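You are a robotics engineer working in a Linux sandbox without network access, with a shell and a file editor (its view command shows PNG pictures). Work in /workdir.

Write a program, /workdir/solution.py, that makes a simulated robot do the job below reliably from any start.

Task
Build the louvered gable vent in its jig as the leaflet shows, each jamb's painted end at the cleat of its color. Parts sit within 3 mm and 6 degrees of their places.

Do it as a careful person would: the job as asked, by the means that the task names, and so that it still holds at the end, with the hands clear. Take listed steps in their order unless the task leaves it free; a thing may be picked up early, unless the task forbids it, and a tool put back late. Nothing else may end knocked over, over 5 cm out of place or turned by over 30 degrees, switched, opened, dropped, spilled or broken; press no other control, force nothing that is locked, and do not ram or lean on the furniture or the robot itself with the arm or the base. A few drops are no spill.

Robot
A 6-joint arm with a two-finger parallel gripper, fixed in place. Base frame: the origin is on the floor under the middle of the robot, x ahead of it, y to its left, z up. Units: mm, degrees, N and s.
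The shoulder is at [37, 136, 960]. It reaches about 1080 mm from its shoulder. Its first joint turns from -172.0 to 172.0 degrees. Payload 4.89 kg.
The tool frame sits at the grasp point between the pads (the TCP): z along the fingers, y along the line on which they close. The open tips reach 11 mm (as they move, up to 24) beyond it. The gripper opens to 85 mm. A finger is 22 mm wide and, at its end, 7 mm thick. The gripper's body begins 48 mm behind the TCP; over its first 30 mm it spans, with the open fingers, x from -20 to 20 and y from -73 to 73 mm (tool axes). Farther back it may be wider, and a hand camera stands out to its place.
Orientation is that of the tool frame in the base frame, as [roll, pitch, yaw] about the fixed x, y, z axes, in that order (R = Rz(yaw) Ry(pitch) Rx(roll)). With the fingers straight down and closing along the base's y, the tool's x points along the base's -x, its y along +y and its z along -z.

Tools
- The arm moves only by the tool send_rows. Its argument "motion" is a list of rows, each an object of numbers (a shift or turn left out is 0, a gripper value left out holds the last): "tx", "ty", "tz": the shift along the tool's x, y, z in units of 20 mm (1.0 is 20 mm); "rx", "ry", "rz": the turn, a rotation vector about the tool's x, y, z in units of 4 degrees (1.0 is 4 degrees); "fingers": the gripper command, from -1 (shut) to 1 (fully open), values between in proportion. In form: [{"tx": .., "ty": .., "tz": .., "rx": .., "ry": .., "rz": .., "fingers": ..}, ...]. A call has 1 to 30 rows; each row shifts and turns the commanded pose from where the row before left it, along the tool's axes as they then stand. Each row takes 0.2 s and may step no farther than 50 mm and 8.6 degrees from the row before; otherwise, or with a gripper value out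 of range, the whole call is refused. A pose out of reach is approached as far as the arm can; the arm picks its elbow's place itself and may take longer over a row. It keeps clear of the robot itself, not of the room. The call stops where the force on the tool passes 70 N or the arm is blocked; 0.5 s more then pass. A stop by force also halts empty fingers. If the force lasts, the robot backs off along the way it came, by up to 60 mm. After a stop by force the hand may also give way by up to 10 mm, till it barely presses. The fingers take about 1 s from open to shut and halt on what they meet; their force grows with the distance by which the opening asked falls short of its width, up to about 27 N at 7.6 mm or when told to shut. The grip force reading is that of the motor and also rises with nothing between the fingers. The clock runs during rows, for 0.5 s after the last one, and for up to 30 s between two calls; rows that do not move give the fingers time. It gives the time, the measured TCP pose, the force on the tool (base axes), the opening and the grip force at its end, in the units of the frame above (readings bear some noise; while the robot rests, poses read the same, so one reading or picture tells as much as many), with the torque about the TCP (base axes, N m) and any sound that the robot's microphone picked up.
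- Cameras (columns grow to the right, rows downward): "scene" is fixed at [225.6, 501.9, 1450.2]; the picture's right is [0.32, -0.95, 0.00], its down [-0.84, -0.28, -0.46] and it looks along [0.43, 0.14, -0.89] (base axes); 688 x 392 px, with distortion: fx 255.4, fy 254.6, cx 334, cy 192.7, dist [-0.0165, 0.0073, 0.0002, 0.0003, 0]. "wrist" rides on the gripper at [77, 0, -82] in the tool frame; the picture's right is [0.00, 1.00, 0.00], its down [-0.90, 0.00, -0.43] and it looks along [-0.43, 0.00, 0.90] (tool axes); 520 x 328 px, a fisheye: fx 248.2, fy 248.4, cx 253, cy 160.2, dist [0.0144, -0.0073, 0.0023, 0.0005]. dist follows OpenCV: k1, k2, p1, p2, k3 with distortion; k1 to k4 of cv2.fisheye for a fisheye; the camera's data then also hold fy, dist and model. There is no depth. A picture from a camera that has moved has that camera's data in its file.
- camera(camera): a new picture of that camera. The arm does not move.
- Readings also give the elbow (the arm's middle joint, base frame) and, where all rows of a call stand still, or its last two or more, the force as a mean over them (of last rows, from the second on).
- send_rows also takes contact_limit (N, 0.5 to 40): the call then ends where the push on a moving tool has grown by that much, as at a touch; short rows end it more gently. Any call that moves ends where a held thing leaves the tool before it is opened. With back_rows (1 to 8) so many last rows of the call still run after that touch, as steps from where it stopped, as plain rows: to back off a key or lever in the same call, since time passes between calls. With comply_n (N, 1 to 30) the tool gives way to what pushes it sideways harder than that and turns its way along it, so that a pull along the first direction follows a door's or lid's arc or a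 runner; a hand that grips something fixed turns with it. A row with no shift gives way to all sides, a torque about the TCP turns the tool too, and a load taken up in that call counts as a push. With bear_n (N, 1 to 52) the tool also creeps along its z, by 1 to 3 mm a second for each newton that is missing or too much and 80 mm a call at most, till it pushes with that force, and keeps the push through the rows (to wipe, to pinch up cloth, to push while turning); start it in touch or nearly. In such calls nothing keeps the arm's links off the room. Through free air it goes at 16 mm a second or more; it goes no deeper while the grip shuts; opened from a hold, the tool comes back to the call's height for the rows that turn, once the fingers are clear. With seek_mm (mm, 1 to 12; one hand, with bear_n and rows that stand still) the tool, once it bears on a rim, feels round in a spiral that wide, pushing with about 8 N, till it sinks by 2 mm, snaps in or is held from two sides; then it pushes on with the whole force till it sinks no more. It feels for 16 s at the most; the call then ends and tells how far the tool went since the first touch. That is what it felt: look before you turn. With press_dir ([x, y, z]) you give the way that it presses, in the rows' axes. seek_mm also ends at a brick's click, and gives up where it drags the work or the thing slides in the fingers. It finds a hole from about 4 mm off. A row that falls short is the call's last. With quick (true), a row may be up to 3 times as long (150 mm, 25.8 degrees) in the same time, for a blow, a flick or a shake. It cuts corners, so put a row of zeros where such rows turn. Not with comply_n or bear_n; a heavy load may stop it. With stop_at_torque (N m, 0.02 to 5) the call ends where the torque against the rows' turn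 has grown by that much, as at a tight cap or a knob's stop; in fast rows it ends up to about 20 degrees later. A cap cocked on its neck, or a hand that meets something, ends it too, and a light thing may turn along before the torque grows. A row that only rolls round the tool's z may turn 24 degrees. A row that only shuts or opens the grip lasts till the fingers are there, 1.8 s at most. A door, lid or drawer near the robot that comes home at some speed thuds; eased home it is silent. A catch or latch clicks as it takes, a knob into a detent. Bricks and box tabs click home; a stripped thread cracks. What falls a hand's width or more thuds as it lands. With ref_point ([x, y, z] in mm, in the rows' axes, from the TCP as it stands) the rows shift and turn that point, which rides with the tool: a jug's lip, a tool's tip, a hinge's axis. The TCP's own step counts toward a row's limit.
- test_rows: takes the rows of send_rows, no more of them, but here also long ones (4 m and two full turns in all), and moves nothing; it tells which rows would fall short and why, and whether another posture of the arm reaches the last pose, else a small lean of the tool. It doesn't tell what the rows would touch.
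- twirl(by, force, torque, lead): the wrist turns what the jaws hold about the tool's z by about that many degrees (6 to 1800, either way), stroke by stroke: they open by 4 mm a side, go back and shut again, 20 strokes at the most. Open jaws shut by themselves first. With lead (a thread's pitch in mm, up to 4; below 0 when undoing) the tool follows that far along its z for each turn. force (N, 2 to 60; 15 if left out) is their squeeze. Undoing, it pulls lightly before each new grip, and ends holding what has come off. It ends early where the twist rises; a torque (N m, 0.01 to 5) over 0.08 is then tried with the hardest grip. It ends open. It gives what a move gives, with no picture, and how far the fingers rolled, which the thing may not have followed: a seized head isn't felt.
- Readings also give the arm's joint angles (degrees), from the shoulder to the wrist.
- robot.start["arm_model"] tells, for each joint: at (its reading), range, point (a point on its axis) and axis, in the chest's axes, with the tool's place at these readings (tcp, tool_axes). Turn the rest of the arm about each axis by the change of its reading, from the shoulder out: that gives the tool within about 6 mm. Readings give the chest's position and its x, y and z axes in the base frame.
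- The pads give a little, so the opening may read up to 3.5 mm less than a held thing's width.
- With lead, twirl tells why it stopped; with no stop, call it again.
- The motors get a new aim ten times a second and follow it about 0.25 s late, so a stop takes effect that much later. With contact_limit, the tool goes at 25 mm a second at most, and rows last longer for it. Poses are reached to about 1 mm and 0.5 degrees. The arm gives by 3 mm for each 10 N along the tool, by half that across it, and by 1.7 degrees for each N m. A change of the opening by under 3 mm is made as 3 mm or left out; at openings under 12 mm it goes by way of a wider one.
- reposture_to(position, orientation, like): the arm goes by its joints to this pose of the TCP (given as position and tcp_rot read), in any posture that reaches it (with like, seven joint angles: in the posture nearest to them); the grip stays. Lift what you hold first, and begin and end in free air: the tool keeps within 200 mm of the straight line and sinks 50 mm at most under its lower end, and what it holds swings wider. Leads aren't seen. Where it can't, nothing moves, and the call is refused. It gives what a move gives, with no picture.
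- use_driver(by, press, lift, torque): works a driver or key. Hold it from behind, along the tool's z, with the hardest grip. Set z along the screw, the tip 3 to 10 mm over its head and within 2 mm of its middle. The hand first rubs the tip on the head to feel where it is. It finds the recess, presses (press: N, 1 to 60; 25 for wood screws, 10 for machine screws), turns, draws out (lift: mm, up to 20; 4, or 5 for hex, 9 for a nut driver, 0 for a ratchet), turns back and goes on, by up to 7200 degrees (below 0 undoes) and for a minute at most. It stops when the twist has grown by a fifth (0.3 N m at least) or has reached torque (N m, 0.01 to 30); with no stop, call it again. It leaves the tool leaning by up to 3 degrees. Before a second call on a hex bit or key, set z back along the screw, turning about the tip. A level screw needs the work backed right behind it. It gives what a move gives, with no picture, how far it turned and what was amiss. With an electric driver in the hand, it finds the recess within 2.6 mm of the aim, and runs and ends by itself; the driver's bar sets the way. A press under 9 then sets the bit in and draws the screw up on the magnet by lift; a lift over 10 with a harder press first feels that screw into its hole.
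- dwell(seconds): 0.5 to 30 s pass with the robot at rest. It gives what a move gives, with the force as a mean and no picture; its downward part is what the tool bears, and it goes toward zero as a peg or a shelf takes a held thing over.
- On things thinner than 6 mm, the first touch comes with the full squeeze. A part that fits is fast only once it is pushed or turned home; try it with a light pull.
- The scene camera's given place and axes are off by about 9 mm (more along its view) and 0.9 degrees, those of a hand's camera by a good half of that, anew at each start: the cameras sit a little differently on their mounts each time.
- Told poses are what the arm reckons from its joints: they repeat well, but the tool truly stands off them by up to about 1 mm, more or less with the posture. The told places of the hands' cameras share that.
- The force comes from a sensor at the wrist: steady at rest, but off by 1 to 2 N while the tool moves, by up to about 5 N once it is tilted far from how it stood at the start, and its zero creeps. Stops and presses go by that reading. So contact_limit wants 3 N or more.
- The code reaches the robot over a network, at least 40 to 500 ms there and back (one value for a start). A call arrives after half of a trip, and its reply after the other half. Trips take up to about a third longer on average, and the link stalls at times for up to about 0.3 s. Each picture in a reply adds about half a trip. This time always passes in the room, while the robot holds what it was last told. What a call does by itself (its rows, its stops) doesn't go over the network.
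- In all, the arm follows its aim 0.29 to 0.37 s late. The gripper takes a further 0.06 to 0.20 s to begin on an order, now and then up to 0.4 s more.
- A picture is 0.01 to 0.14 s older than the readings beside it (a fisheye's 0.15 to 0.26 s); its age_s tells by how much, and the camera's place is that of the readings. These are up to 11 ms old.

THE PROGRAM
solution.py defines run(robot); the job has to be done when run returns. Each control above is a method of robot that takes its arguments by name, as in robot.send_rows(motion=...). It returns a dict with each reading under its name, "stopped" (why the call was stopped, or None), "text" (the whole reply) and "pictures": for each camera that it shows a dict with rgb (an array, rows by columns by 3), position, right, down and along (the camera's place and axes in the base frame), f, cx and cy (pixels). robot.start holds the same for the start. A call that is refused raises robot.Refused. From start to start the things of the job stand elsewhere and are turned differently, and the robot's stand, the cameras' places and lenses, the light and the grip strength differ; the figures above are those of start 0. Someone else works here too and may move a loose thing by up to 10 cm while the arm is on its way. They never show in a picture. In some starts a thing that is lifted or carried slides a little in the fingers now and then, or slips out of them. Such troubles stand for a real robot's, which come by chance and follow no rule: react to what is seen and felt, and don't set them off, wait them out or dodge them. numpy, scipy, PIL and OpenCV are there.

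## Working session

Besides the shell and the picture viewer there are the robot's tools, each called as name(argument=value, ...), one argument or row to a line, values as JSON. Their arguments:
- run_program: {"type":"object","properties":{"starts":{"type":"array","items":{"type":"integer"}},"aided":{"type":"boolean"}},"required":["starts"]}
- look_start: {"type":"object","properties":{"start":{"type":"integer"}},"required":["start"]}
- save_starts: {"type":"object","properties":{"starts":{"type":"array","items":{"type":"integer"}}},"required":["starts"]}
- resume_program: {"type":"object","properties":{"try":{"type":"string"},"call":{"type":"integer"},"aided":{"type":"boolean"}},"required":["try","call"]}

Start 0 reads:
time: 0.0
position: [518.1, 212.9, 1029.1]
tcp_rot: [-180.0, 0.0, 180.0]
force: [0.0, 0.0, 0.0]
ft_torque: [0.0, 0.0, 0.0]
finger_gap: 85.3
finger_force: 0.2
joint angles: [9.6, 1.7, 0.0, 105.2, 106.8, 90.0, 9.6]
elbow: [71.1, 9.0, 1384.9]
chest position: [0.0, 0.1, 960.2]
chest axes: [[1.0, -0.0003, 0.0], [0.0003, 1.0, 0.0], [0.0, 0.0, 1.0]]
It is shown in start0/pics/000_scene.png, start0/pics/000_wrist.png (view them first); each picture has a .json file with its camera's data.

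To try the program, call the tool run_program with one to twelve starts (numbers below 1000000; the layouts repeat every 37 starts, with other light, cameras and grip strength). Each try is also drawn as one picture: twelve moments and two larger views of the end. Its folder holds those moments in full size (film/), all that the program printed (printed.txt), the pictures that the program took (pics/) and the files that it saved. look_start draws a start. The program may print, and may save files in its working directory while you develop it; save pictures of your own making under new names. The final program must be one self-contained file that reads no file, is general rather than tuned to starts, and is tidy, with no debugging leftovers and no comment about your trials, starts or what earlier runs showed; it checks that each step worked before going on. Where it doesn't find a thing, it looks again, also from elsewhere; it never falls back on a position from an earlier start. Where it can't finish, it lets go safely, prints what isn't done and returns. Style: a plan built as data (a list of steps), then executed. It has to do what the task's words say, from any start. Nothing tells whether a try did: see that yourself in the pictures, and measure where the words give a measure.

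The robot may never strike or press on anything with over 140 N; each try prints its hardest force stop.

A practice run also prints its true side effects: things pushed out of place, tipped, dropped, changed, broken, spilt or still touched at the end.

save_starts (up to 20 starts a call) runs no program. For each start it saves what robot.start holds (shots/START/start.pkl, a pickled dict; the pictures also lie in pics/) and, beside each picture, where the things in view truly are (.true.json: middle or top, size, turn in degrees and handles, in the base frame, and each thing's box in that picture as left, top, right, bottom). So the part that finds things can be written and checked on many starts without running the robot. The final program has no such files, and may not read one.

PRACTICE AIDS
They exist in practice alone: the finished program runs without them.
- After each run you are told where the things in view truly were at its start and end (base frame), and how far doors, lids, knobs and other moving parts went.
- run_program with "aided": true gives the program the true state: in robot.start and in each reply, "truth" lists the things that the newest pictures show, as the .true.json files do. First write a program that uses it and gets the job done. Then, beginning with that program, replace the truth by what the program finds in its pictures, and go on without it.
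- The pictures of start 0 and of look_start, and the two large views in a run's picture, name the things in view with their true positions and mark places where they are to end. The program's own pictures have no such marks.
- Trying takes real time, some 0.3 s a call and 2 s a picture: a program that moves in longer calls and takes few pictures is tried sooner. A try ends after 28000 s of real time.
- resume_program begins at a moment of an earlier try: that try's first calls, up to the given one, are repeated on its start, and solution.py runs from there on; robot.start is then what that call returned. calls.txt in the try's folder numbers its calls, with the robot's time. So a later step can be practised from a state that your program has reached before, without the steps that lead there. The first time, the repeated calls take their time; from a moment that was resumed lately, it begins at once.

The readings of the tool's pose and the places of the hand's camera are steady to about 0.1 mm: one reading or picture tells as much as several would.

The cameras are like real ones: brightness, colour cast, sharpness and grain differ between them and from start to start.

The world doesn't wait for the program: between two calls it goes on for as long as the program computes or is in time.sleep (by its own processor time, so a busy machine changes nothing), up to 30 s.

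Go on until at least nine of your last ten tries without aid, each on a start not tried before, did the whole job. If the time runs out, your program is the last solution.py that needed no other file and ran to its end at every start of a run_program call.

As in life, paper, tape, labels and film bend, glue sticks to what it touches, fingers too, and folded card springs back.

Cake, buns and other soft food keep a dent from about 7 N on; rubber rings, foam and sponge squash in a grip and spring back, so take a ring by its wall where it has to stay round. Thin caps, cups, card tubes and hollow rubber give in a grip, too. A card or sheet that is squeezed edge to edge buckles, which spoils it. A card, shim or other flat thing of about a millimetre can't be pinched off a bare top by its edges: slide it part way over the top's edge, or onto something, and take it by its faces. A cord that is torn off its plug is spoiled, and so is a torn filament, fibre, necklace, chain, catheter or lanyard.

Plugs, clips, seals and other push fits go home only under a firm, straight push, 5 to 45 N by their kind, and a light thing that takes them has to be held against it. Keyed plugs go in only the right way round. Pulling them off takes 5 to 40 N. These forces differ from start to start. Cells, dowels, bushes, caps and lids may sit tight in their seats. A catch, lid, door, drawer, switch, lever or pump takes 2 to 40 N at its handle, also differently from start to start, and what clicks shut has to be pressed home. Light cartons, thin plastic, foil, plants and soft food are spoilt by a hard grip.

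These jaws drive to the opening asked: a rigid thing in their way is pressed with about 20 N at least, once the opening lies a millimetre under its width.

```bash
cd /workdir; ls -laR . | head -50; cat start0/pics/*.json
```

```text
.:
total 16
drwxr-xr-x  4 agent agent 4096 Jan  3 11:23 .
drwxr-xr-x 22 root  root  4096 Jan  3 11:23 ..
drwxr-xr-x  2 agent agent 4096 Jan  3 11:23 pics
drwxr-xr-x  3 agent agent 4096 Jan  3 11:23 start0

./pics:
total 8
drwxr-xr-x 2 agent agent 4096 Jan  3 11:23 .
drwxr-xr-x 4 agent agent 4096 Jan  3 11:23 ..

./start0:
total 12
drwxr-xr-x 3 agent agent 4096 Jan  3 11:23 .
drwxr-xr-x 4 agent agent 4096 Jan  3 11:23 ..
drwxr-xr-x 2 agent agent 4096 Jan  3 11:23 pics

./start0/pics:
total 652
drwxr-xr-x 2 agent agent   4096 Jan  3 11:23 .
drwxr-xr-x 3 agent agent   4096 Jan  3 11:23 ..
-rw-r--r-- 1 agent agent    273 Jan  1  1970 000_scene.json
-rw-r--r-- 1 agent agent 372822 Jan  1  1970 000_scene.png
-rw-r--r-- 1 agent agent    267 Jan  1  1970 000_wrist.json
-rw-r--r-- 1 agent agent 271439 Jan  1  1970 000_wrist.png
{"position": [225.6, 501.9, 1450.2], "right": [0.3169, -0.9484, 0.0], "down": [-0.8437, -0.282, -0.4568], "along": [0.4332, 0.1448, -0.8896], "f": 255.4, "cx": 334.0, "cy": 192.7, "fy": 254.6, "dist": [-0.0165, 0.0073, 0.0002, 0.0003, 0], "model": "radial", "age_s": 0.035}{"position": [440.5, 213.1, 1110.7], "right": [0.0002, 1.0, 0.0004], "down": [0.903, -0.0003, 0.4296], "along": [0.4296, 0.0003, -0.903], "f": 248.2, "cx": 253.0, "cy": 160.2, "fy": 248.4, "dist": [0.0144, -0.0073, 0.0023, 0.0005], "model": "fisheye", "age_s": 0.172}
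```

View /workdir/start0/pics/000_scene.png

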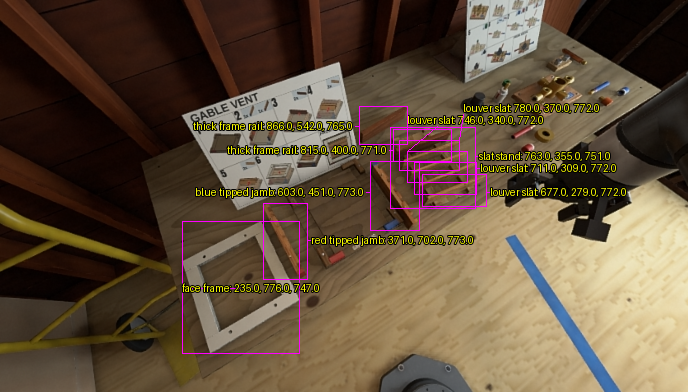

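View /workdir/start0/pics/000_wrist.png

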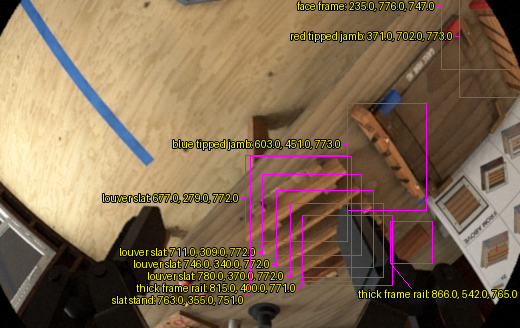

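save_starts(
  starts=[0,1,2,3,4,5,6,7,8,9,10,11,12,13,14,15,16,17,18,19],
)

```text
shots/0: start.pkl, pics/000_scene.true.json, pics/000_wrist.true.json
shots/1: start.pkl, pics/000_scene.true.json, pics/000_wrist.true.json
shots/2: start.pkl, pics/000_scene.true.json, pics/000_wrist.true.json
shots/3: start.pkl, pics/000_scene.true.json, pics/000_wrist.true.json
shots/4: start.pkl, pics/000_scene.true.json, pics/000_wrist.true.json
shots/5: start.pkl, pics/000_scene.true.json, pics/000_wrist.true.json
shots/6: start.pkl, pics/000_scene.true.json, pics/000_wrist.true.json
shots/7: start.pkl, pics/000_scene.true.json, pics/000_wrist.true.json
shots/8: start.pkl, pics/000_scene.true.json, pics/000_wrist.true.json
shots/9: start.pkl, pics/000_scene.true.json, pics/000_wrist.true.json
shots/10: start.pkl, pics/000_scene.true.json, pics/000_wrist.true.json
shots/11: start.pkl, pics/000_scene.true.json, pics/000_wrist.true.json
shots/12: start.pkl, pics/000_scene.true.json, pics/000_wrist.true.json
shots/13: start.pkl, pics/000_scene.true.json, pics/000_wrist.true.json
shots/14: start.pkl, pics/000_scene.true.json, pics/000_wrist.true.json
shots/15: start.pkl, pics/000_scene.true.json, pics/000_wrist.true.json
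shots/16: start.pkl, pics/000_scene.true.json, pics/000_wrist.true.json
shots/17: start.pkl, pics/000_scene.true.json, pics/000_wrist.true.json
shots/18: start.pkl, pics/000_scene.true.json, pics/000_wrist.true.json
shots/19: start.pkl, pics/000_scene.true.json, pics/000_wrist.true.json
```

look_start(
  start=1,
)

```text
time: 0.0
position: [547.9, 117.3, 1047.5]
tcp_rot: [180.0, 0.0, -180.0]
force: [0.0, 0.0, 0.0]
ft_torque: [0.0, 0.0, 0.0]
finger_gap: 85.1
finger_force: 0.0
joint angles: [-2.0, 0.5, 0.0, 103.6, 104.1, 90.0, -2.0]
elbow: [64.2, 7.1, 1385.0]
chest position: [-0.0, 0.0, 959.9]
chest axes: [[1.0, -0.0001, 0.0], [0.0001, 1.0, 0.0], [0.0, 0.0, 1.0]]
pictures: runs/002_start1/pics/000_scene.png, runs/002_start1/pics/000_wrist.png
```

```bash
cd /workdir; ls -R shots/0; cat shots/0/pics/000_scene.true.json; echo; cat shots/0/pics/000_wrist.true.json; python3 -c "
import pickle
d=pickle.load(open('shots/0/start.pkl','rb'))
for k,v in d.items():
    if k=='pictures':
        for c,p in v.items(): print(c,{a:(b if a!='rgb' else b.shape) for a,b in p.items()})
    else: print(k,v)
"; nproc; free -g; python3 -V; pip list 2>/dev/null
```

```text
shots/0:
pics
start.pkl

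shots/0/pics:
000_scene.json
000_scene.png
000_scene.true.json
000_wrist.json
000_wrist.png
000_wrist.true.json
{"time_s": 0.0, "things": [{"name": "red tipped jamb", "centre": [371.0, 702.0, 773.0], "size": [18.0, 220.0, 66.0], "yaw": -40.0, "tilt": 0, "foot_top_z": [740.0, 806.0], "box": [263, 203, 307, 279]}, {"name": "blue tipped jamb", "centre": [603.0, 451.0, 773.0], "size": [18.0, 220.0, 66.0], "yaw": 136.0, "tilt": 0, "foot_top_z": [740.0, 806.0], "box": [370, 161, 419, 230]}, {"name": "louver slat", "centre": [677.0, 279.0, 772.0], "size": [201.0, 8.0, 52.0], "yaw": -49.0, "tilt": 0, "foot_top_z": [746.0, 798.0], "box": [422, 174, 486, 206]}, {"name": "louver slat", "centre": [711.0, 309.0, 772.0], "size": [201.0, 8.0, 52.0], "yaw": -49.0, "tilt": 0, "foot_top_z": [746.0, 798.0], "box": [414, 162, 476, 194]}, {"name": "louver slat", "centre": [746.0, 340.0, 772.0], "size": [201.0, 8.0, 52.0], "yaw": -49.0, "tilt": 0, "foot_top_z": [746.0, 798.0], "box": [407, 151, 467, 182]}, {"name": "louver slat", "centre": [780.0, 370.0, 772.0], "size": [201.0, 8.0, 52.0], "yaw": -49.0, "tilt": 0, "foot_top_z": [746.0, 798.0], "box": [399, 140, 459, 170]}, {"name": "thick frame rail", "centre": [815.0, 400.0, 771.0], "size": [201.0, 15.0, 50.0], "yaw": -49.0, "tilt": 0, "foot_top_z": [746.0, 796.0], "box": [393, 129, 451, 161]}, {"name": "thick frame rail", "centre": [866.0, 542.0, 765.0], "size": [201.0, 15.0, 50.0], "yaw": -35.0, "tilt": 0, "foot_top_z": [740.0, 790.0], "box": [359, 106, 407, 144]}, {"name": "face frame", "centre": [235.0, 776.0, 747.0], "size": [248.0, 234.0, 15.0], "yaw": -131.0, "tilt": 0, "foot_top_z": [740.0, 755.0], "box": [182, 221, 299, 353]}, {"name": "slat stand", "centre": [763.0, 355.0, 751.0], "size": [150.0, 270.0, 22.0], "yaw": -49.0, "tilt":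 0, "foot_top_z": [740.0, 762.0], "box": [390, 127, 475, 208]}]}
{"time_s": 0.0, "things": [{"name": "red tipped jamb", "centre": [371.0, 702.0, 773.0], "size": [18.0, 220.0, 66.0], "yaw": -40.0, "tilt": 0, "foot_top_z": [740.0, 806.0], "box": [459, -19, 530, 97]}, {"name": "blue tipped jamb", "centre": [603.0, 451.0, 773.0], "size": [18.0, 220.0, 66.0], "yaw": 136.0, "tilt": 0, "foot_top_z": [740.0, 806.0], "box": [347, 103, 426, 210]}, {"name": "louver slat", "centre": [677.0, 279.0, 772.0], "size": [201.0, 8.0, 52.0], "yaw": -49.0, "tilt": 0, "foot_top_z": [746.0, 798.0], "box": [245, 155, 347, 241]}, {"name": "louver slat", "centre": [711.0, 309.0, 772.0], "size": [201.0, 8.0, 52.0], "yaw": -49.0, "tilt": 0, "foot_top_z": [746.0, 798.0], "box": [262, 174, 361, 255]}, {"name": "louver slat", "centre": [746.0, 340.0, 772.0], "size": [201.0, 8.0, 52.0], "yaw": -49.0, "tilt": 0, "foot_top_z": [746.0, 798.0], "box": [276, 190, 373, 267]}, {"name": "louver slat", "centre": [780.0, 370.0, 772.0], "size": [201.0, 8.0, 52.0], "yaw": -49.0, "tilt": 0, "foot_top_z": [746.0, 798.0], "box": [290, 203, 383, 277]}, {"name": "thick frame rail", "centre": [815.0, 400.0, 771.0], "size": [201.0, 15.0, 50.0], "yaw": -49.0, "tilt": 0, "foot_top_z": [746.0, 796.0], "box": [302, 215, 392, 285]}, {"name": "thick frame rail", "centre": [866.0, 542.0, 765.0], "size": [201.0, 15.0, 50.0], "yaw": -35.0, "tilt": 0, "foot_top_z": [740.0, 790.0], "box": [390, 221, 432, 263]}, {"name": "face frame", "centre": [235.0, 776.0, 747.0], "size": [248.0, 234.0, 15.0], "yaw": -131.0, "tilt": 0, "foot_top_z": [740.0, 755.0], "box": [441, -74, 529, 69]}, {"name": "slat stand", "centre": [763.0, 355.0, 751.0], "size": [150.0, 270.0, 22.0], "yaw": -49.0, "tilt": 0, "foot_top_z": [740.0, 762.0], "box": [250, 156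, 351, 281]}]}stopped None
text time: 0.0
position: [518.1, 212.9, 1029.1]
tcp_rot: [-180.0, 0.0, 180.0]
force: [0.0, 0.0, 0.0]
ft_torque: [0.0, 0.0, 0.0]
finger_gap: 85.3
finger_force: 0.2
joint angles: [9.6, 1.7, 0.0, 105.2, 106.8, 90.0, 9.6]
elbow: [71.1, 9.0, 1384.9]
chest position: [0.0, 0.1, 960.2]
chest axes: [[1.0, -0.0003, 0.0], [0.0003, 1.0, 0.0], [0.0, 0.0, 1.0]]
time 0.0
position [518.1, 212.9, 1029.1]
tcp_rot [-180.0, 0.0, 180.0]
force [0.0, 0.0, 0.0]
ft_torque [0.0, 0.0, 0.0]
finger_gap 85.3
finger_force 0.2
joint angles [9.6, 1.7, 0.0, 105.2, 106.8, 90.0, 9.6]
elbow [71.1, 9.0, 1384.9]
chest position [0.0, 0.1, 960.2]
chest axes [[1.0, -0.0003, 0.0], [0.0003, 1.0, 0.0], [0.0, 0.0, 1.0]]
scene {'position': array([ 225.6,  501.9, 1450.2]), 'right': array([ 0.3169, -0.9484,  0.    ]), 'down': array([-0.8437, -0.282 , -0.4568]), 'along': array([ 0.4332,  0.1448, -0.8896]), 'f': 255.4, 'cx': 334.0, 'cy': 192.7, 'fy': 254.6, 'dist': array([-0.0165,  0.0073,  0.0002,  0.0003,  0.    ]), 'model': 'radial', 'age_s': 0.035, 'rgb': (392, 688, 3)}
wrist {'position': array([ 440.5,  213.1, 1110.7]), 'right': array([2.e-04, 1.e+00, 4.e-04]), 'down': array([ 9.030e-01, -3.000e-04,  4.296e-01]), 'along': array([ 4.296e-01,  3.000e-04, -9.030e-01]), 'f': 248.2, 'cx': 253.0, 'cy': 160.2, 'fy': 248.4, 'dist': array([ 0.0144, -0.0073,  0.0023,  0.0005]), 'model': 'fisheye', 'age_s': 0.172, 'rgb': (328, 520, 3)}
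arm_model {'at': [9.6, 1.65, 0.0, 105.2, 106.83, 90.0, 9.62], 'range': [[-170.0, 170.0], [-95.0, 112.0], [0.0, 0.0], [2.0, 164.0], [-66.0, 273.0], [-170.0, 170.0], [-175.0, 175.0]], 'point': [[60.0, 0.0, 0.0], [37.0, 136.1, 0.0], [37.0, 136.1, 0.0], [70.9, 8.9, 424.8], [440.8, 71.5, 311.2], [419.7, 196.7, 311.2], [518.2, 213.4, 211.2]], 'axis': [[0.0, 0.0, 1.0], [-0.1667, 0.986, 0.0], [0.0, 0.0, 0.0], [-0.1667, 0.986, 0.0], [0.1667, -0.986, 0.0], [-0.986, -0.1667, 0.0003], [-0.0003, 0.0, -1.0]], 'slides': [False, False, False, False, False, False, False], 'tcp': [518.2, 213.4, 69.1], 'tool_axes': [[-1.0, 0.0004, 0.0003], [0.0004, 1.0, 0.0], [-0.0003, 0.0, -1.0]]}
2
               total        used        free      shared  buff/cache   available
Mem:               3           0           3           0           0           3
Swap:              0           0           0
Python 3.13.15
```

View /workdir/runs/002_start1/pics/000_scene.png

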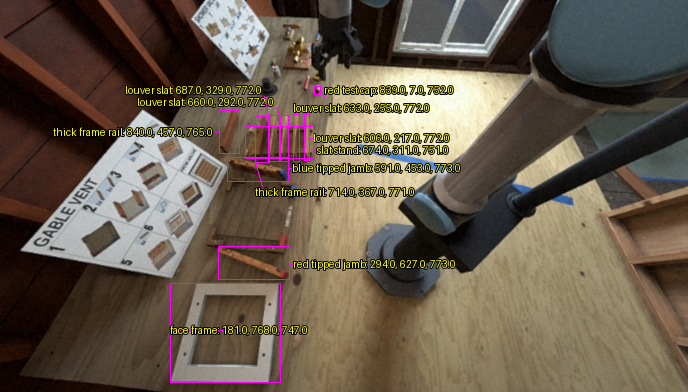

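```bash
cd /workdir; mkdir -p v; cat > util.py <<'E'
import numpy as np, cv2, pickle, json
from PIL import Image
def load(s): return pickle.load(open(f'shots/{s}/start.pkl','rb'))
def up(a,k=3): return cv2.resize(a,None,fx=k,fy=k,interpolation=cv2.INTER_CUBIC)
def save(a,n): Image.fromarray(a).save(n)
E
python3 -c "
from util import *
d=load(0)
save(up(d['scene']['rgb'][40:360,160:500],4),'v/a.png')
ims=[load(s)['scene']['rgb'] for s in range(12)]
save(np.vstack([np.hstack(ims[i*3:i*3+3]) for i in range(4)]),'v/b.png')
"
```

```text
Traceback (most recent call last):
  File "<string>", line 4, in <module>
    save(up(d['scene']['rgb'][40:360,160:500],4),'v/a.png')
            ~^^^^^^^^^
KeyError: 'scene'
```

View /workdir/v/a.png

```text
The path /workdir/v/a.png does not exist. Please provide a valid path.
```

View /workdir/v/b.png

```text
The path /workdir/v/b.png does not exist. Please provide a valid path.
```

```bash
cd /workdir; python3 -c "
from util import *
d=load(0)['pictures']
save(up(d['scene']['rgb'][40:360,160:500],4),'v/a.png')
ims=[load(s)['pictures']['scene']['rgb'] for s in range(20)]
print([i.shape for i in ims])
save(np.vstack([np.hstack(ims[i*3:i*3+3]) for i in range(4)]),'v/b.png')
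"
```

```text
[(392, 688, 3), (392, 688, 3), (392, 688, 3), (392, 688, 3), (392, 688, 3), (392, 688, 3), (392, 688, 3), (392, 688, 3), (392, 688, 3), (392, 688, 3), (392, 688, 3), (392, 688, 3), (392, 688, 3), (392, 688, 3), (392, 688, 3), (392, 688, 3), (392, 688, 3), (392, 688, 3), (392, 688, 3), (392, 688, 3)]
```

View /workdir/v/a.png

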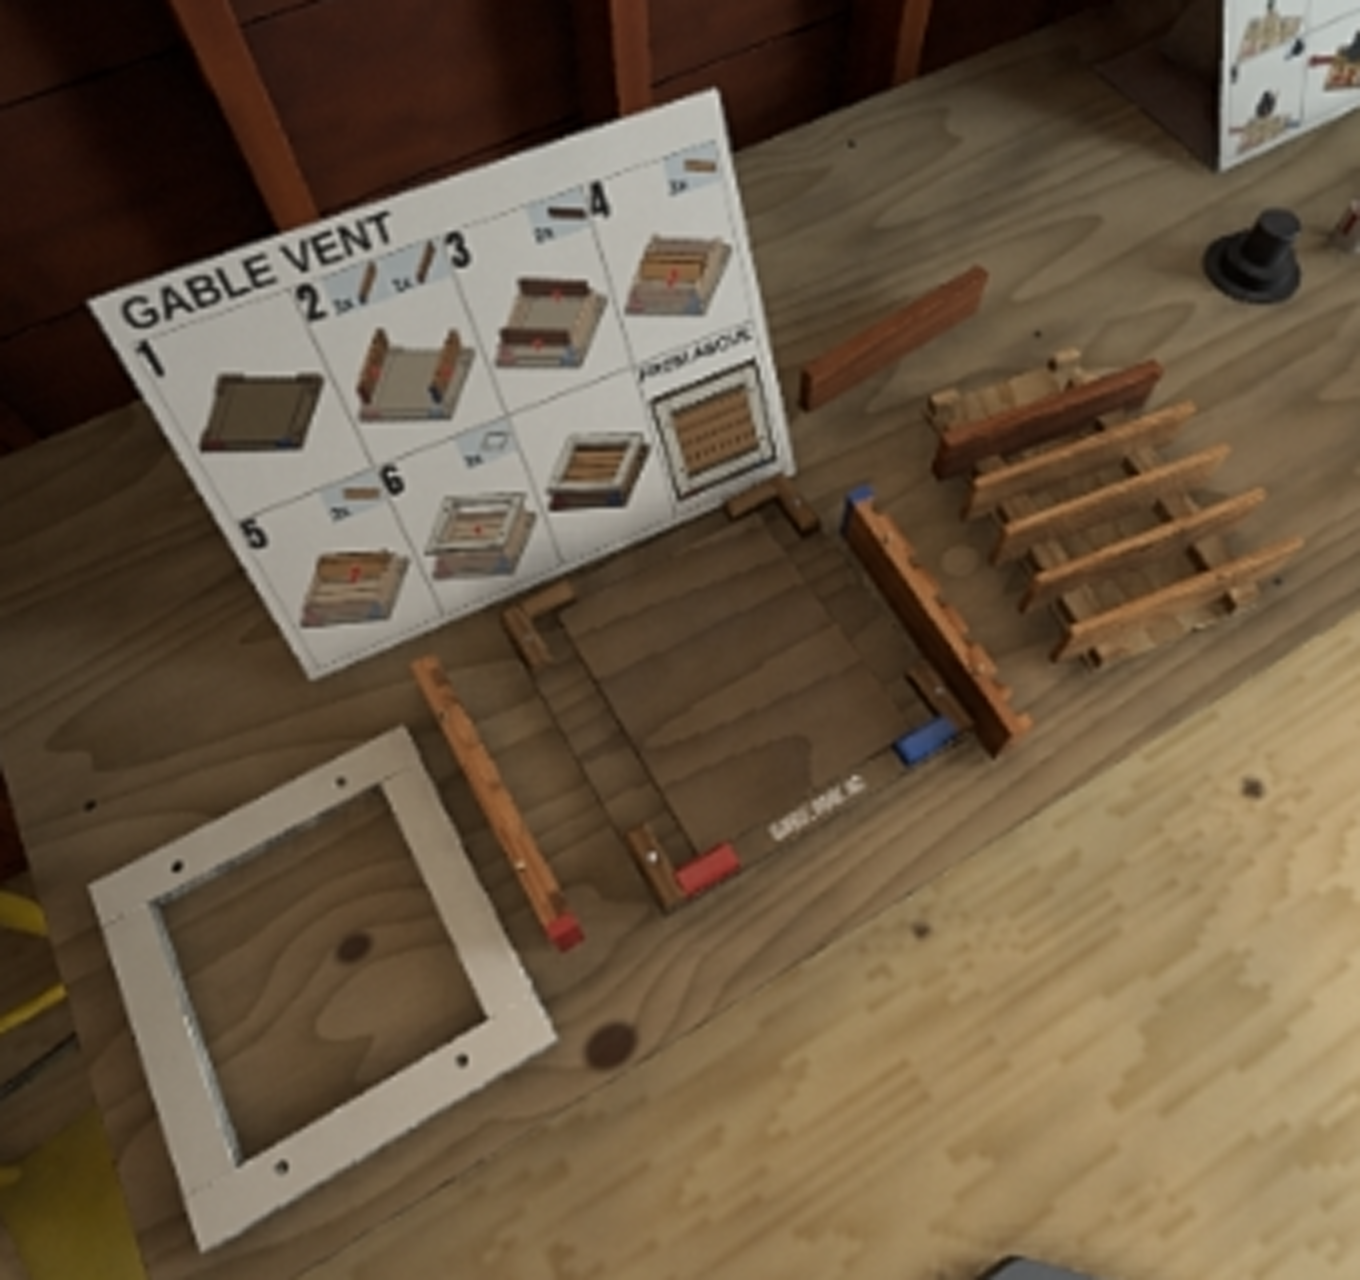

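View /workdir/v/b.png

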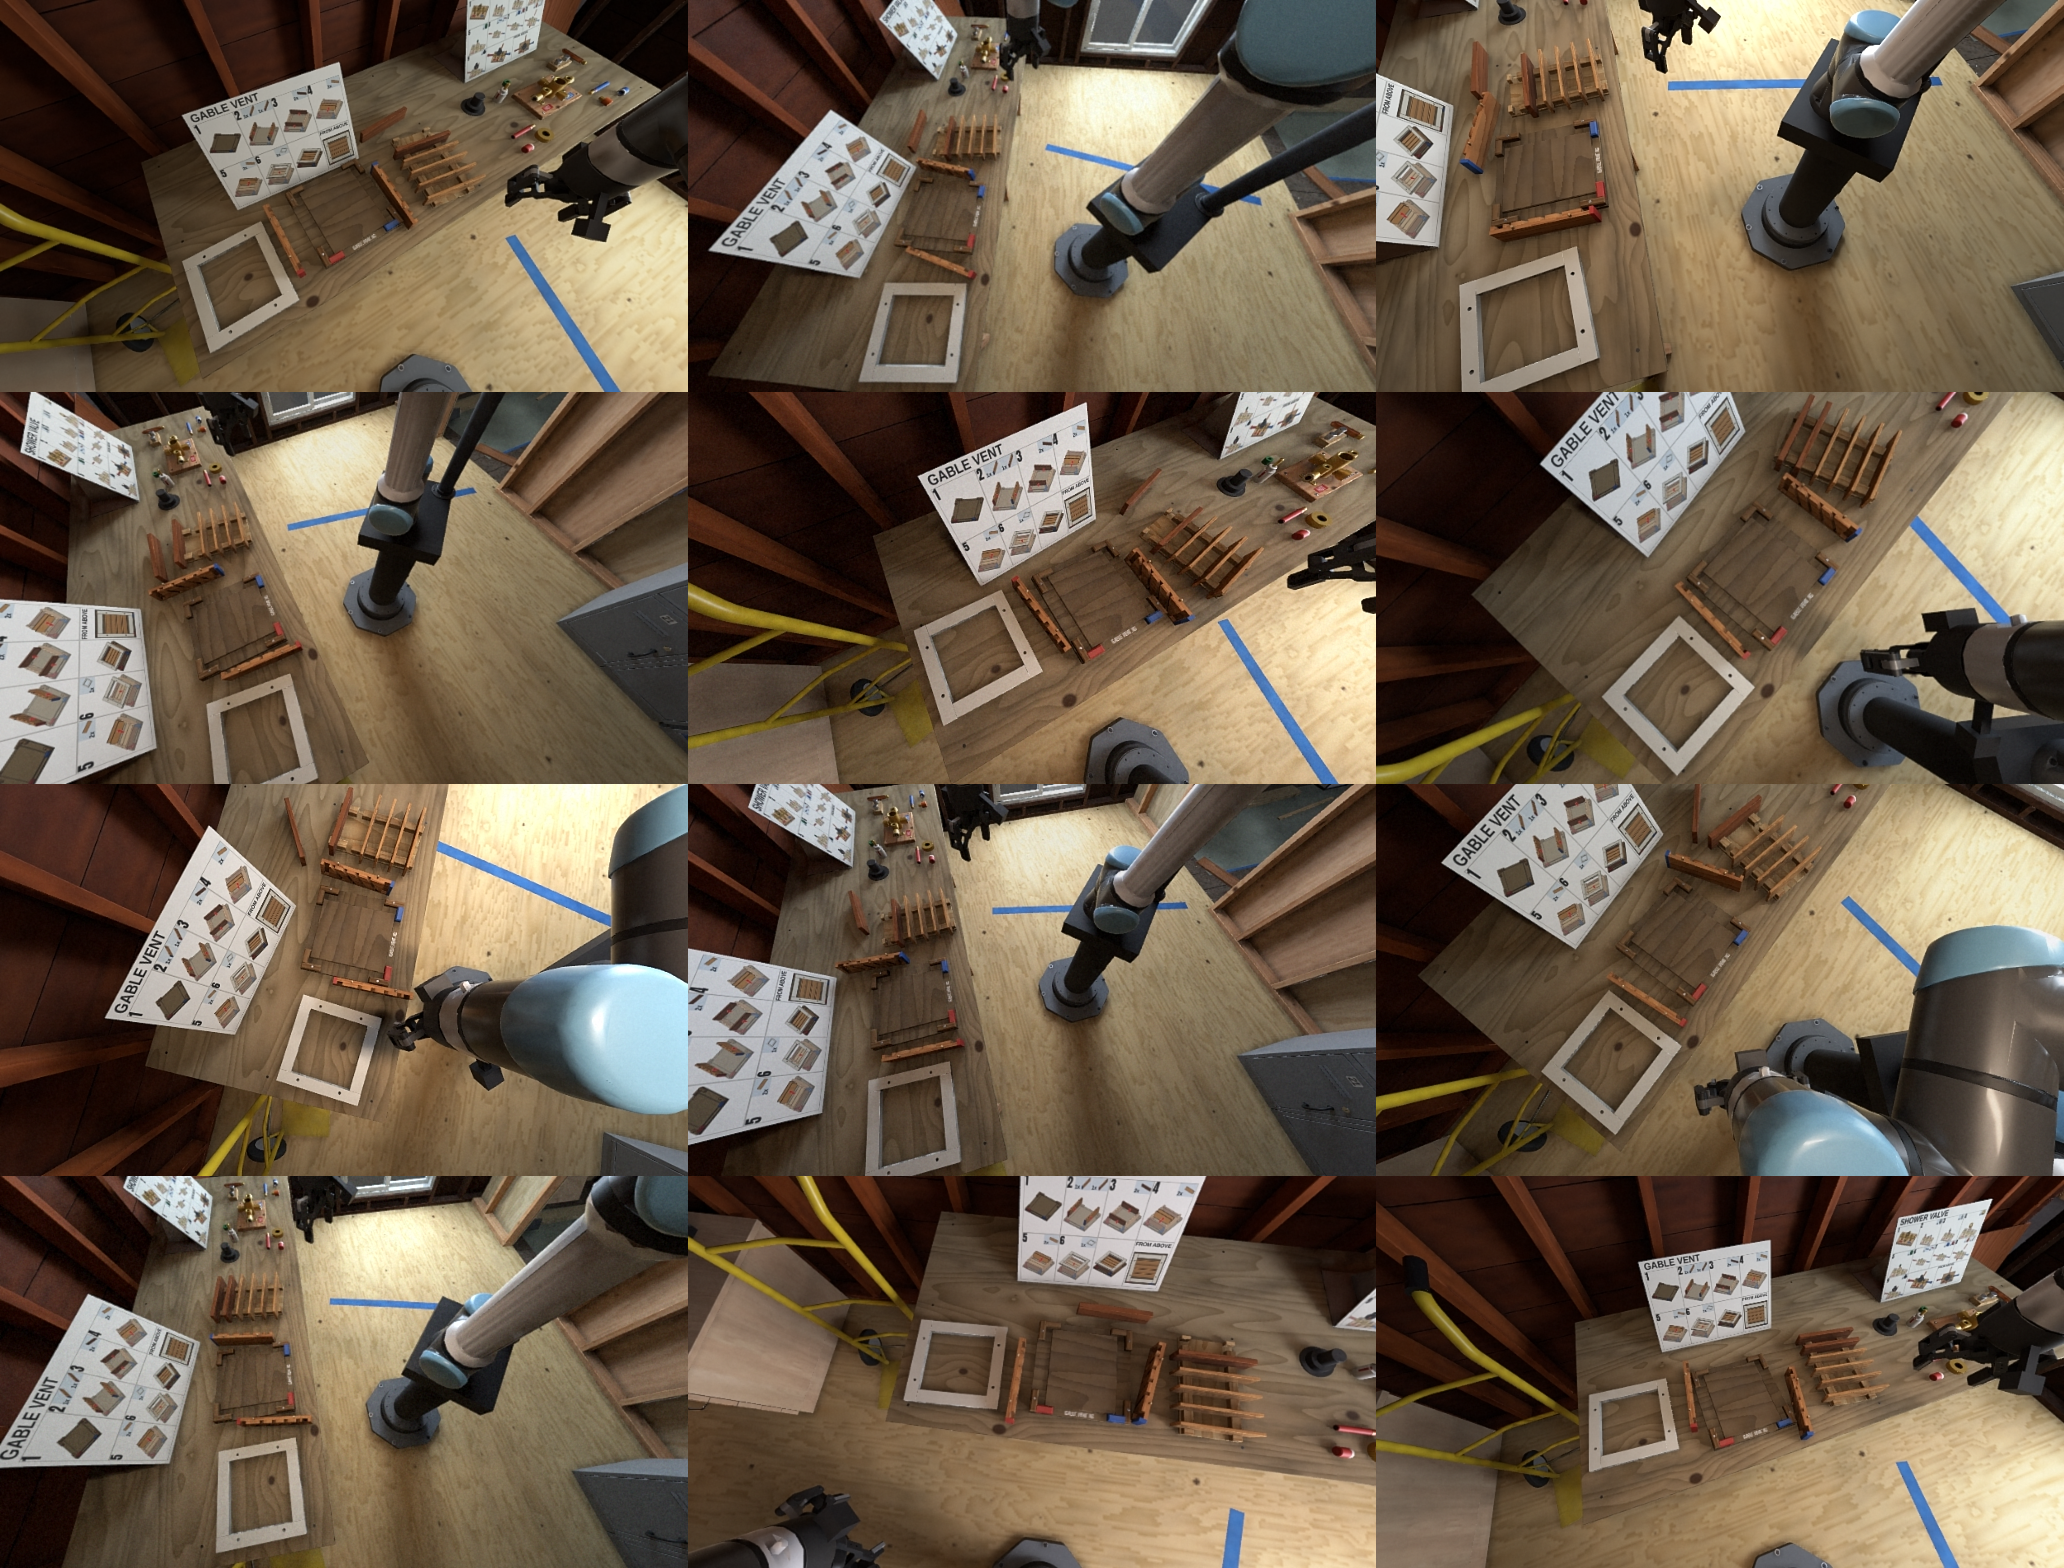

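save_starts(
  starts=[20,21,22,23,24,25,26,27,28,29,30,31,32,33,34,35,36,37,38,39],
)

```text
shots/20: start.pkl, pics/000_scene.true.json, pics/000_wrist.true.json
shots/21: start.pkl, pics/000_scene.true.json, pics/000_wrist.true.json
shots/22: start.pkl, pics/000_scene.true.json, pics/000_wrist.true.json
shots/23: start.pkl, pics/000_scene.true.json, pics/000_wrist.true.json
shots/24: start.pkl, pics/000_scene.true.json, pics/000_wrist.true.json
shots/25: start.pkl, pics/000_scene.true.json, pics/000_wrist.true.json
shots/26: start.pkl, pics/000_scene.true.json, pics/000_wrist.true.json
shots/27: start.pkl, pics/000_scene.true.json, pics/000_wrist.true.json
shots/28: start.pkl, pics/000_scene.true.json, pics/000_wrist.true.json
shots/29: start.pkl, pics/000_scene.true.json, pics/000_wrist.true.json
shots/30: start.pkl, pics/000_scene.true.json, pics/000_wrist.true.json
shots/31: start.pkl, pics/000_scene.true.json, pics/000_wrist.true.json
shots/32: start.pkl, pics/000_scene.true.json, pics/000_wrist.true.json
shots/33: start.pkl, pics/000_scene.true.json, pics/000_wrist.true.json
shots/34: start.pkl, pics/000_scene.true.json, pics/000_wrist.true.json
shots/35: start.pkl, pics/000_scene.true.json, pics/000_wrist.true.json
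shots/36: start.pkl, pics/000_scene.true.json, pics/000_wrist.true.json
shots/37: start.pkl, pics/000_scene.true.json, pics/000_wrist.true.json
shots/38: start.pkl, pics/000_scene.true.json, pics/000_wrist.true.json
shots/39: start.pkl, pics/000_scene.true.json, pics/000_wrist.true.json
```

```bash
cd /workdir; python3 -c "
from util import *
for s in range(40):
    d=load(s)
    T=json.load(open(f'shots/{s}/pics/000_scene.true.json'))['things']
    print(s,d['position'],d['tcp_rot'],'sh',d['chest position'], 'cam',d['pictures']['scene']['position'], d['pictures']['scene']['f'], d['pictures']['wrist']['f'])
    print('   ',' | '.join('%s %d %d %d y%d'%(t['name'][:4]+t['name'][-4:],*t['centre'],t['yaw']) for t in T if t['name']!='louver slat'), [ (t['centre'][:2],t['size']) for t in T if t['name']=='louver slat'][0], sum(t['name']=='louver slat' for t in T))
"
```

```text
0 [518.1, 212.9, 1029.1] [-180.0, 0.0, 180.0] sh [0.0, 0.1, 960.2] cam [ 225.6  501.9 1450.2] 255.4 248.2
    red jamb 371 702 773 y-40 | bluejamb 603 451 773 y136 | thicrail 815 400 771 y-49 | thicrail 866 542 765 y-35 | facerame 235 776 747 y-131 | slattand 763 355 751 y-49 ([677.0, 279.0], [201.0, 8.0, 52.0]) 4
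1 [547.9, 117.3, 1047.5] [180.0, 0.0, -180.0] sh [-0.0, 0.0, 959.9] cam [  54.6  496.6 1450. ] 217.2 248.2
    red jamb 294 627 773 y-57 | bluejamb 591 453 773 y-52 | thicrail 714 367 771 y-36 | thicrail 840 457 765 y141 | facerame 181 768 747 y53 | slattand 674 311 751 y-36 | red  cap 839 7 752 y-133 ([606.0, 217.0], [201.0, 8.0, 52.0]) 4
2 [387.9, 234.5, 985.8] [179.9, 0.0, -180.0] sh [0.1, 0.0, 960.0] cam [  52.8  645.2 1450. ] 319.4 248.2
    red jamb 497 627 773 y-47 | bluejamb 821 522 773 y-146 | thicrail 826 343 771 y-42 | thicrail 995 375 765 y-44 | facerame 405 804 747 y-130 ([703.0, 207.0], [201.0, 8.0, 52.0]) 4
3 [550.2, 104.4, 1032.3] [-179.9, 0.0, 180.0] sh [0.0, -0.1, 960.1] cam [  51.9  644.6 1450.4] 229.2 248.2
    red jamb 288 619 773 y-47 | bluejamb 645 480 773 y-44 | thicrail 818 431 765 y137 | thicrail 773 357 771 y-50 | facerame 219 794 747 y-51 | slattand 685 283 751 y-50 | red  cap 822 -2 752 y-134 ([597.0, 209.0], [201.0, 8.0, 52.0]) 4
4 [485.2, 284.9, 1012.6] [180.0, 0.0, -180.0] sh [-0.1, 0.2, 960.0] cam [ 225.1  652.2 1288.1] 217.2 248.2
    red jamb 357 672 773 y148 | bluejamb 551 413 773 y-40 | thicrail 752 388 771 y-27 | thicrail 872 516 765 y160 | facerame 215 783 747 y-40 | slattand 721 327 751 y-27 ([668.0, 224.0], [201.0, 8.0, 52.0]) 4
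5 [359.6, 404.0, 1008.0] [179.9, 0.1, 179.9] sh [0.0, -0.1, 959.9] cam [ 402.1  649.8 1448.8] 293.1 248.2
    red jamb 448 663 773 y-52 | bluejamb 688 381 773 y-47 | thicrail 869 366 771 y-33 | thicrail 893 405 771 y-33 | facerame 298 755 747 y-49 ([769.0, 211.0], [201.0, 8.0, 52.0]) 4
6 [303.0, 528.0, 1042.4] [-180.0, 0.0, -179.9] sh [-0.1, 0.0, 960.0] cam [ 401.2  649.3 1449.2] 244.2 248.2
    red jamb 378 533 773 y138 | bluejamb 684 398 773 y-50 | thicrail 908 482 765 y164 | thicrail 862 345 771 y-48 | facerame 293 721 747 y-48 ([691.0, 191.0], [201.0, 8.0, 52.0]) 4
7 [419.0, 229.1, 1066.6] [-180.0, 0.0, -180.0] sh [-0.1, -0.1, 960.0] cam [  52.4  645.5 1449.7] 221.1 248.2
    red jamb 331 732 773 y-49 | bluejamb 673 589 773 y-50 | thicrail 715 417 771 y-44 | thicrail 889 452 765 y-33 | facerame 257 892 747 y-48 | slattand 668 367 751 y-44 ([588.0, 284.0], [201.0, 8.0, 52.0]) 4
8 [146.7, 461.9, 1009.9] [179.9, 0.0, -180.0] sh [0.1, 0.1, 960.0] cam [ 222.8  499.6 1449.5] 272.6 248.2
    red jamb 329 641 773 y-40 | bluejamb 664 455 773 y151 | thicrail 876 449 765 y-10 | thicrail 809 347 771 y-54 | facerame 199 744 747 y-45 ([622.0, 213.0], [201.0, 8.0, 52.0]) 4
9 [532.2, 38.6, 1082.1] [-180.0, 0.1, 180.0] sh [0.0, -0.3, 960.0] cam [ 222.7  495.8 1449.6] 217.2 248.2
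    red jamb 430 487 773 y124 | bluejamb 711 311 773 y123 | thicrail 882 194 771 y-55 | thicrail 919 220 771 y-55 | facerame 359 666 747 y-49 ([731.0, 88.0], [201.0, 8.0, 52.0]) 4
10 [144.5, 599.0, 999.1] [180.0, 0.0, -180.0] sh [-0.1, -0.2, 960.1] cam [ 402.5  502.6 1449.1] 270.9 248.2
    red jamb 509 637 773 y-53 | bluejamb 748 391 773 y-66 | thicrail 918 312 771 y-53 | thicrail 841 586 765 y126 | facerame 432 789 747 y-50 ([771.0, 201.0], [201.0, 8.0, 52.0]) 4
11 [587.9, 167.2, 1071.9] [-179.9, 0.0, -180.0] sh [-0.1, 0.0, 959.8] cam [ 225.8  502.1 1450.3] 237.0 248.2
    red jamb 491 663 773 y-60 | bluejamb 590 346 773 y-65 | thicrail 837 281 771 y-59 | thicrail 876 305 771 y-59 | facerame 356 799 747 y-55 | slattand 778 245 751 y-59 ([680.0, 185.0], [201.0, 8.0, 52.0]) 4
12 [192.9, 486.6, 1077.6] [179.9, 0.0, -180.0] sh [-0.1, 0.0, 960.2] cam [ 398.1  648.9 1449.3] 262.8 248.2
    red jamb 291 700 773 y-45 | bluejamb 520 477 773 y-44 | thicrail 736 518 765 y-34 | thicrail 724 419 771 y-46 | facerame 185 830 747 y-47 ([559.0, 259.0], [201.0, 8.0, 52.0]) 4
13 [584.1, -12.6, 1015.2] [180.0, 0.0, 180.0] sh [0.1, 0.1, 960.1] cam [ 222.7  498.  1449.1] 217.2 248.2
    red jamb 326 668 773 y-42 | bluejamb 519 382 773 y151 | thicrail 711 335 771 y-48 | thicrail 745 366 771 y-48 | facerame 193 761 747 y58 | red  cap 849 7 752 y-130 | slattand 660 289 751 y-48 | red tail 929 18 748 y-130 | bonn nut 932 -51 748 y-40 ([574.0, 212.0], [201.0, 8.0, 52.0]) 4
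14 [132.0, 531.3, 1052.3] [180.0, 0.0, 180.0] sh [-0.2, 0.1, 960.0] cam [ 226.9  502.8 1450.9] 217.2 248.2
    red jamb 386 606 773 y-45 | bluejamb 665 546 773 y-128 | thicrail 761 274 771 y-49 | thicrail 795 305 771 y-49 | facerame 260 741 747 y-54 ([623.0, 153.0], [201.0, 8.0, 52.0]) 4
15 [469.5, 432.8, 1020.5] [180.0, 0.0, -180.0] sh [0.0, 0.1, 960.0] cam [ 400.3  645.9 1449.3] 276.8 248.2
    red jamb 508 599 773 y-58 | bluejamb 787 554 773 y-142 | thicrail 893 285 771 y-26 | thicrail 913 326 771 y-26 | facerame 424 763 747 y-46 ([812.0, 119.0], [201.0, 8.0, 52.0]) 4
16 [191.9, 476.9, 1051.9] [-180.0, 0.1, -179.9] sh [-0.2, -0.2, 960.0] cam [ 400.8  503.5 1449.2] 269.1 248.2
    red jamb 333 777 773 y-39 | bluejamb 546 493 773 y-45 | thicrail 745 509 771 y-42 | thicrail 775 543 771 y-42 | facerame 169 866 747 y-120 ([623.0, 371.0], [201.0, 8.0, 52.0]) 4
17 [349.6, 325.0, 1073.2] [-180.0, 0.0, 180.0] sh [0.0, 0.0, 960.1] cam [ 221.9  647.6 1449.1] 233.6 248.2
    red jamb 483 537 773 y-47 | bluejamb 732 305 773 y-43 | thicrail 839 146 771 y-65 | thicrail 880 165 771 y-65 | facerame 356 654 747 y-146 ([672.0, 68.0], [201.0, 8.0, 52.0]) 4
18 [291.7, 453.9, 1075.8] [179.9, 0.1, -179.9] sh [0.0, -0.0, 959.7] cam [ 398.3  647.1 1289.1] 217.2 248.2
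    red jamb 521 653 773 y134 | bluejamb 720 654 773 y-113 | thicrail 826 345 771 y-33 | thicrail 851 383 771 y-33 | facerame 409 790 747 y132 ([726.0, 190.0], [201.0, 8.0, 52.0]) 4
19 [362.1, 324.7, 1004.9] [180.0, 0.0, 179.9] sh [-0.1, 0.1, 959.7] cam [ 404.4  647.  1449.8] 217.2 248.2
    red jamb 334 464 773 y47 | bluejamb 566 386 773 y-51 | thicrail 772 366 771 y-29 | thicrail 794 407 771 y-29 | facerame 310 750 747 y-38 ([684.0, 205.0], [201.0, 8.0, 52.0]) 4
20 [213.6, 406.4, 1003.6] [180.0, -0.1, -179.6] sh [0.1, 0.2, 959.9] cam [ 223.1  505.3 1290.7] 217.2 248.2
    red jamb 378 784 773 y-35 | bluejamb 527 496 773 y138 | thicrail 605 778 765 y-32 | thicrail 838 593 765 y150 | facerame 203 869 747 y-42 ([624.0, 353.0], [201.0, 8.0, 52.0]) 4
21 [386.2, 413.0, 1023.5] [180.0, 0.0, -179.9] sh [0.2, -0.1, 959.9] cam [ 225.4  653.1 1450.3] 272.8 248.2
    red jamb 332 658 773 y-41 | bluejamb 600 494 773 y-43 | thicrail 804 425 771 y-47 | thicrail 849 573 765 y-50 | facerame 265 834 747 y-37 ([669.0, 301.0], [201.0, 8.0, 52.0]) 4
22 [351.4, 311.7, 1025.1] [180.0, 0.0, 179.9] sh [-0.0, -0.0, 960.0] cam [ 222.3  504.8 1449.8] 217.2 248.2
    red jamb 215 675 773 y-33 | bluejamb 597 671 773 y-128 | thicrail 602 486 771 y-43 | thicrail 633 520 771 y-43 | facerame 121 829 747 y-38 | slattand 555 435 751 y-43 ([478.0, 351.0], [201.0, 8.0, 52.0]) 4
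23 [294.3, -334.1, 1056.5] [-180.0, 0.0, -180.0] sh [0.1, -0.1, 960.0] cam [ 398.  -646.5 1449.8] 243.1 248.2
    red jamb 741 -300 773 y-131 | bluejamb 637 -533 773 y-63 | thicrail 516 -764 765 y61 | thicrail 417 -687 771 y-147 | facerame 811 -136 747 y-134 | slattand 354 -591 751 y-147 ([291.0, -494.0], [201.0, 8.0, 52.0]) 4
24 [645.8, -4.9, 1011.5] [180.0, 0.1, -179.9] sh [0.0, -0.1, 960.0] cam [  56.3  498.2 1450.9] 255.3 248.2
    red jamb 396 690 773 y-37 | bluejamb 557 372 773 y-64 | thicrail 796 433 765 y147 | thicrail 771 365 771 y-40 | facerame 229 781 747 y-41 | red  cap 856 -5 752 y-133 | slattand 698 277 751 y-40 | red tail 937 2 748 y-133 | bonn nut 937 -66 748 y-43 ([625.0, 188.0], [201.0, 8.0, 52.0]) 4
25 [540.2, 221.7, 1046.0] [180.0, 0.0, 180.0] sh [-0.1, 0.1, 960.0] cam [ 225.3  501.2 1449.9] 327.5 248.2
    red jamb 489 622 773 y-59 | bluejamb 877 464 773 y49 | thicrail 819 362 771 y-49 | thicrail 854 392 771 y-49 | facerame 372 766 747 y-51 | slattand 767 317 751 y-49 ([679.0, 242.0], [201.0, 8.0, 52.0]) 4
26 [377.5, 400.2, 1022.0] [180.0, 0.0, -180.0] sh [0.1, -0.1, 960.0] cam [ 221.3  645.4 1289.6] 224.2 248.2
    red jamb 376 647 773 y-39 | bluejamb 686 525 773 y132 | thicrail 858 433 771 y-51 | thicrail 894 462 771 y-51 | facerame 300 827 747 y56 ([716.0, 317.0], [201.0, 8.0, 52.0]) 4
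27 [549.5, 128.7, 1032.2] [180.0, 0.0, 179.9] sh [-0.1, 0.0, 960.0] cam [ 223.1  645.8 1449.7] 217.2 248.2
    red jamb 356 788 773 y-38 | bluejamb 612 570 773 y-48 | thicrail 729 460 771 y-47 | thicrail 763 491 771 y-47 | facerame 167 824 747 y-33 | slattand 679 413 751 y-47 | red  cap 879 126 752 y-129 ([594.0, 334.0], [201.0, 8.0, 52.0]) 4
28 [36.9, 431.3, 1034.8] [180.0, 0.0, 180.0] sh [-0.0, 0.1, 960.1] cam [ 399.7  497.8 1448.9] 244.4 248.2
    red jamb 452 718 773 y-42 | bluejamb 641 488 773 y-47 | thicrail 798 368 771 y-52 | thicrail 834 397 771 y-52 | facerame 329 867 747 y35 ([654.0, 254.0], [201.0, 8.0, 52.0]) 4
29 [411.3, 403.7, 1037.7] [180.0, 0.1, -179.9] sh [-0.2, 0.0, 960.1] cam [ 400.5  645.8 1289.5] 217.2 248.2
    red jamb 412 670 773 y-31 | bluejamb 648 424 773 y-43 | thicrail 779 365 771 y-30 | thicrail 827 482 765 y-34 | facerame 251 770 747 y51 ([688.0, 205.0], [201.0, 8.0, 52.0]) 4
30 [389.7, 303.4, 1077.7] [-180.0, 0.0, -180.0] sh [-0.2, -0.1, 959.8] cam [ 398.6  646.2 1449.3] 283.8 248.2
    red jamb 364 716 773 y-36 | bluejamb 653 514 773 y-37 | thicrail 794 403 771 y-51 | thicrail 830 431 771 y-51 | facerame 293 888 747 y44 ([651.0, 287.0], [201.0, 8.0, 52.0]) 4
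31 [396.3, 216.7, 1083.2] [180.0, 0.1, -180.0] sh [-0.1, 0.2, 959.9] cam [  56.2  503.3 1450.7] 225.0 248.2
    red jamb 451 698 773 y-41 | bluejamb 670 475 773 y-48 | thicrail 864 431 771 y-26 | thicrail 884 473 771 y-26 | facerame 314 820 747 y-39 ([783.0, 267.0], [201.0, 8.0, 52.0]) 4
32 [434.8, 405.9, 1000.8] [179.9, 0.0, 179.8] sh [-0.1, -0.1, 959.9] cam [ 221.2  648.  1288.9] 217.2 248.2
    red jamb 341 747 773 y-47 | bluejamb 634 582 773 y-50 | thicrail 816 459 771 y-58 | thicrail 855 483 771 y-58 | facerame 295 953 747 y-36 | slattand 757 423 751 y-58 ([659.0, 363.0], [201.0, 8.0, 52.0]) 4
33 [302.3, 393.1, 1006.6] [179.9, 0.1, -180.0] sh [-0.2, -0.1, 959.9] cam [  55.6  648.4 1450.4] 323.7 248.2
    red jamb 497 719 773 y-44 | bluejamb 769 575 773 y-30 | thicrail 637 387 765 y148 | thicrail 970 503 771 y-43 | facerame 340 798 747 y57 ([812.0, 336.0], [201.0, 8.0, 52.0]) 4
34 [134.4, -450.7, 1091.5] [-179.9, 0.1, 179.9] sh [0.0, -0.0, 959.9] cam [ 395.7 -643.6 1448.3] 217.2 248.2
    red jamb 672 -229 773 y-130 | bluejamb 488 -504 773 y-144 | thicrail 486 -776 765 y46 | thicrail 386 -640 771 y-142 | facerame 817 -117 747 y-140 | slattand 315 -549 751 y-142 | red  cap -23 -674 752 y131 ([245.0, -458.0], [201.0, 8.0, 52.0]) 4
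35 [213.2, 514.6, 1022.8] [179.9, -0.1, -179.9] sh [0.1, -0.0, 959.9] cam [ 402.5  499.6 1448.9] 217.2 248.2
    red jamb 563 688 773 y126 | bluejamb 768 427 773 y-39 | thicrail 891 330 771 y-53 | thicrail 1012 482 765 y87 | facerame 379 761 747 y-45 ([744.0, 220.0], [201.0, 8.0, 52.0]) 4
36 [146.8, 604.9, 996.2] [180.0, 0.0, 180.0] sh [-0.1, -0.1, 960.0] cam [ 399.   646.2 1449.3] 286.2 248.2
    red jamb 358 526 773 y-41 | bluejamb 688 403 773 y-28 | thicrail 847 298 771 y-40 | thicrail 876 333 771 y-40 | facerame 286 695 747 y-143 ([727.0, 158.0], [201.0, 8.0, 52.0]) 4
37 [248.7, 423.7, 1044.3] [180.0, 0.0, -179.9] sh [-0.1, -0.2, 960.0] cam [ 218.9  645.9 1449.5] 263.7 248.2
    red jamb 371 702 773 y-40 | bluejamb 603 451 773 y136 | thicrail 815 400 771 y-49 | thicrail 866 542 765 y-35 | facerame 235 776 747 y-131 ([677.0, 279.0], [201.0, 8.0, 52.0]) 4
38 [175.6, 401.3, 1019.5] [180.0, 0.0, -179.9] sh [0.0, 0.0, 959.9] cam [ 401.6  643.1 1450.8] 217.2 248.2
    red jamb 294 627 773 y-57 | bluejamb 591 453 773 y-52 | thicrail 714 367 771 y-36 | thicrail 840 457 765 y141 | facerame 181 768 747 y53 ([606.0, 217.0], [201.0, 8.0, 52.0]) 4
39 [401.7, 258.5, 995.8] [-180.0, 0.0, 180.0] sh [-0.0, -0.0, 960.0] cam [  57.2  653.2 1451.5] 222.7 248.2
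    red jamb 497 627 773 y-47 | bluejamb 821 522 773 y-146 | thicrail 826 343 771 y-42 | thicrail 995 375 765 y-44 | facerame 405 804 747 y-130 ([703.0, 207.0], [201.0, 8.0, 52.0]) 4
```

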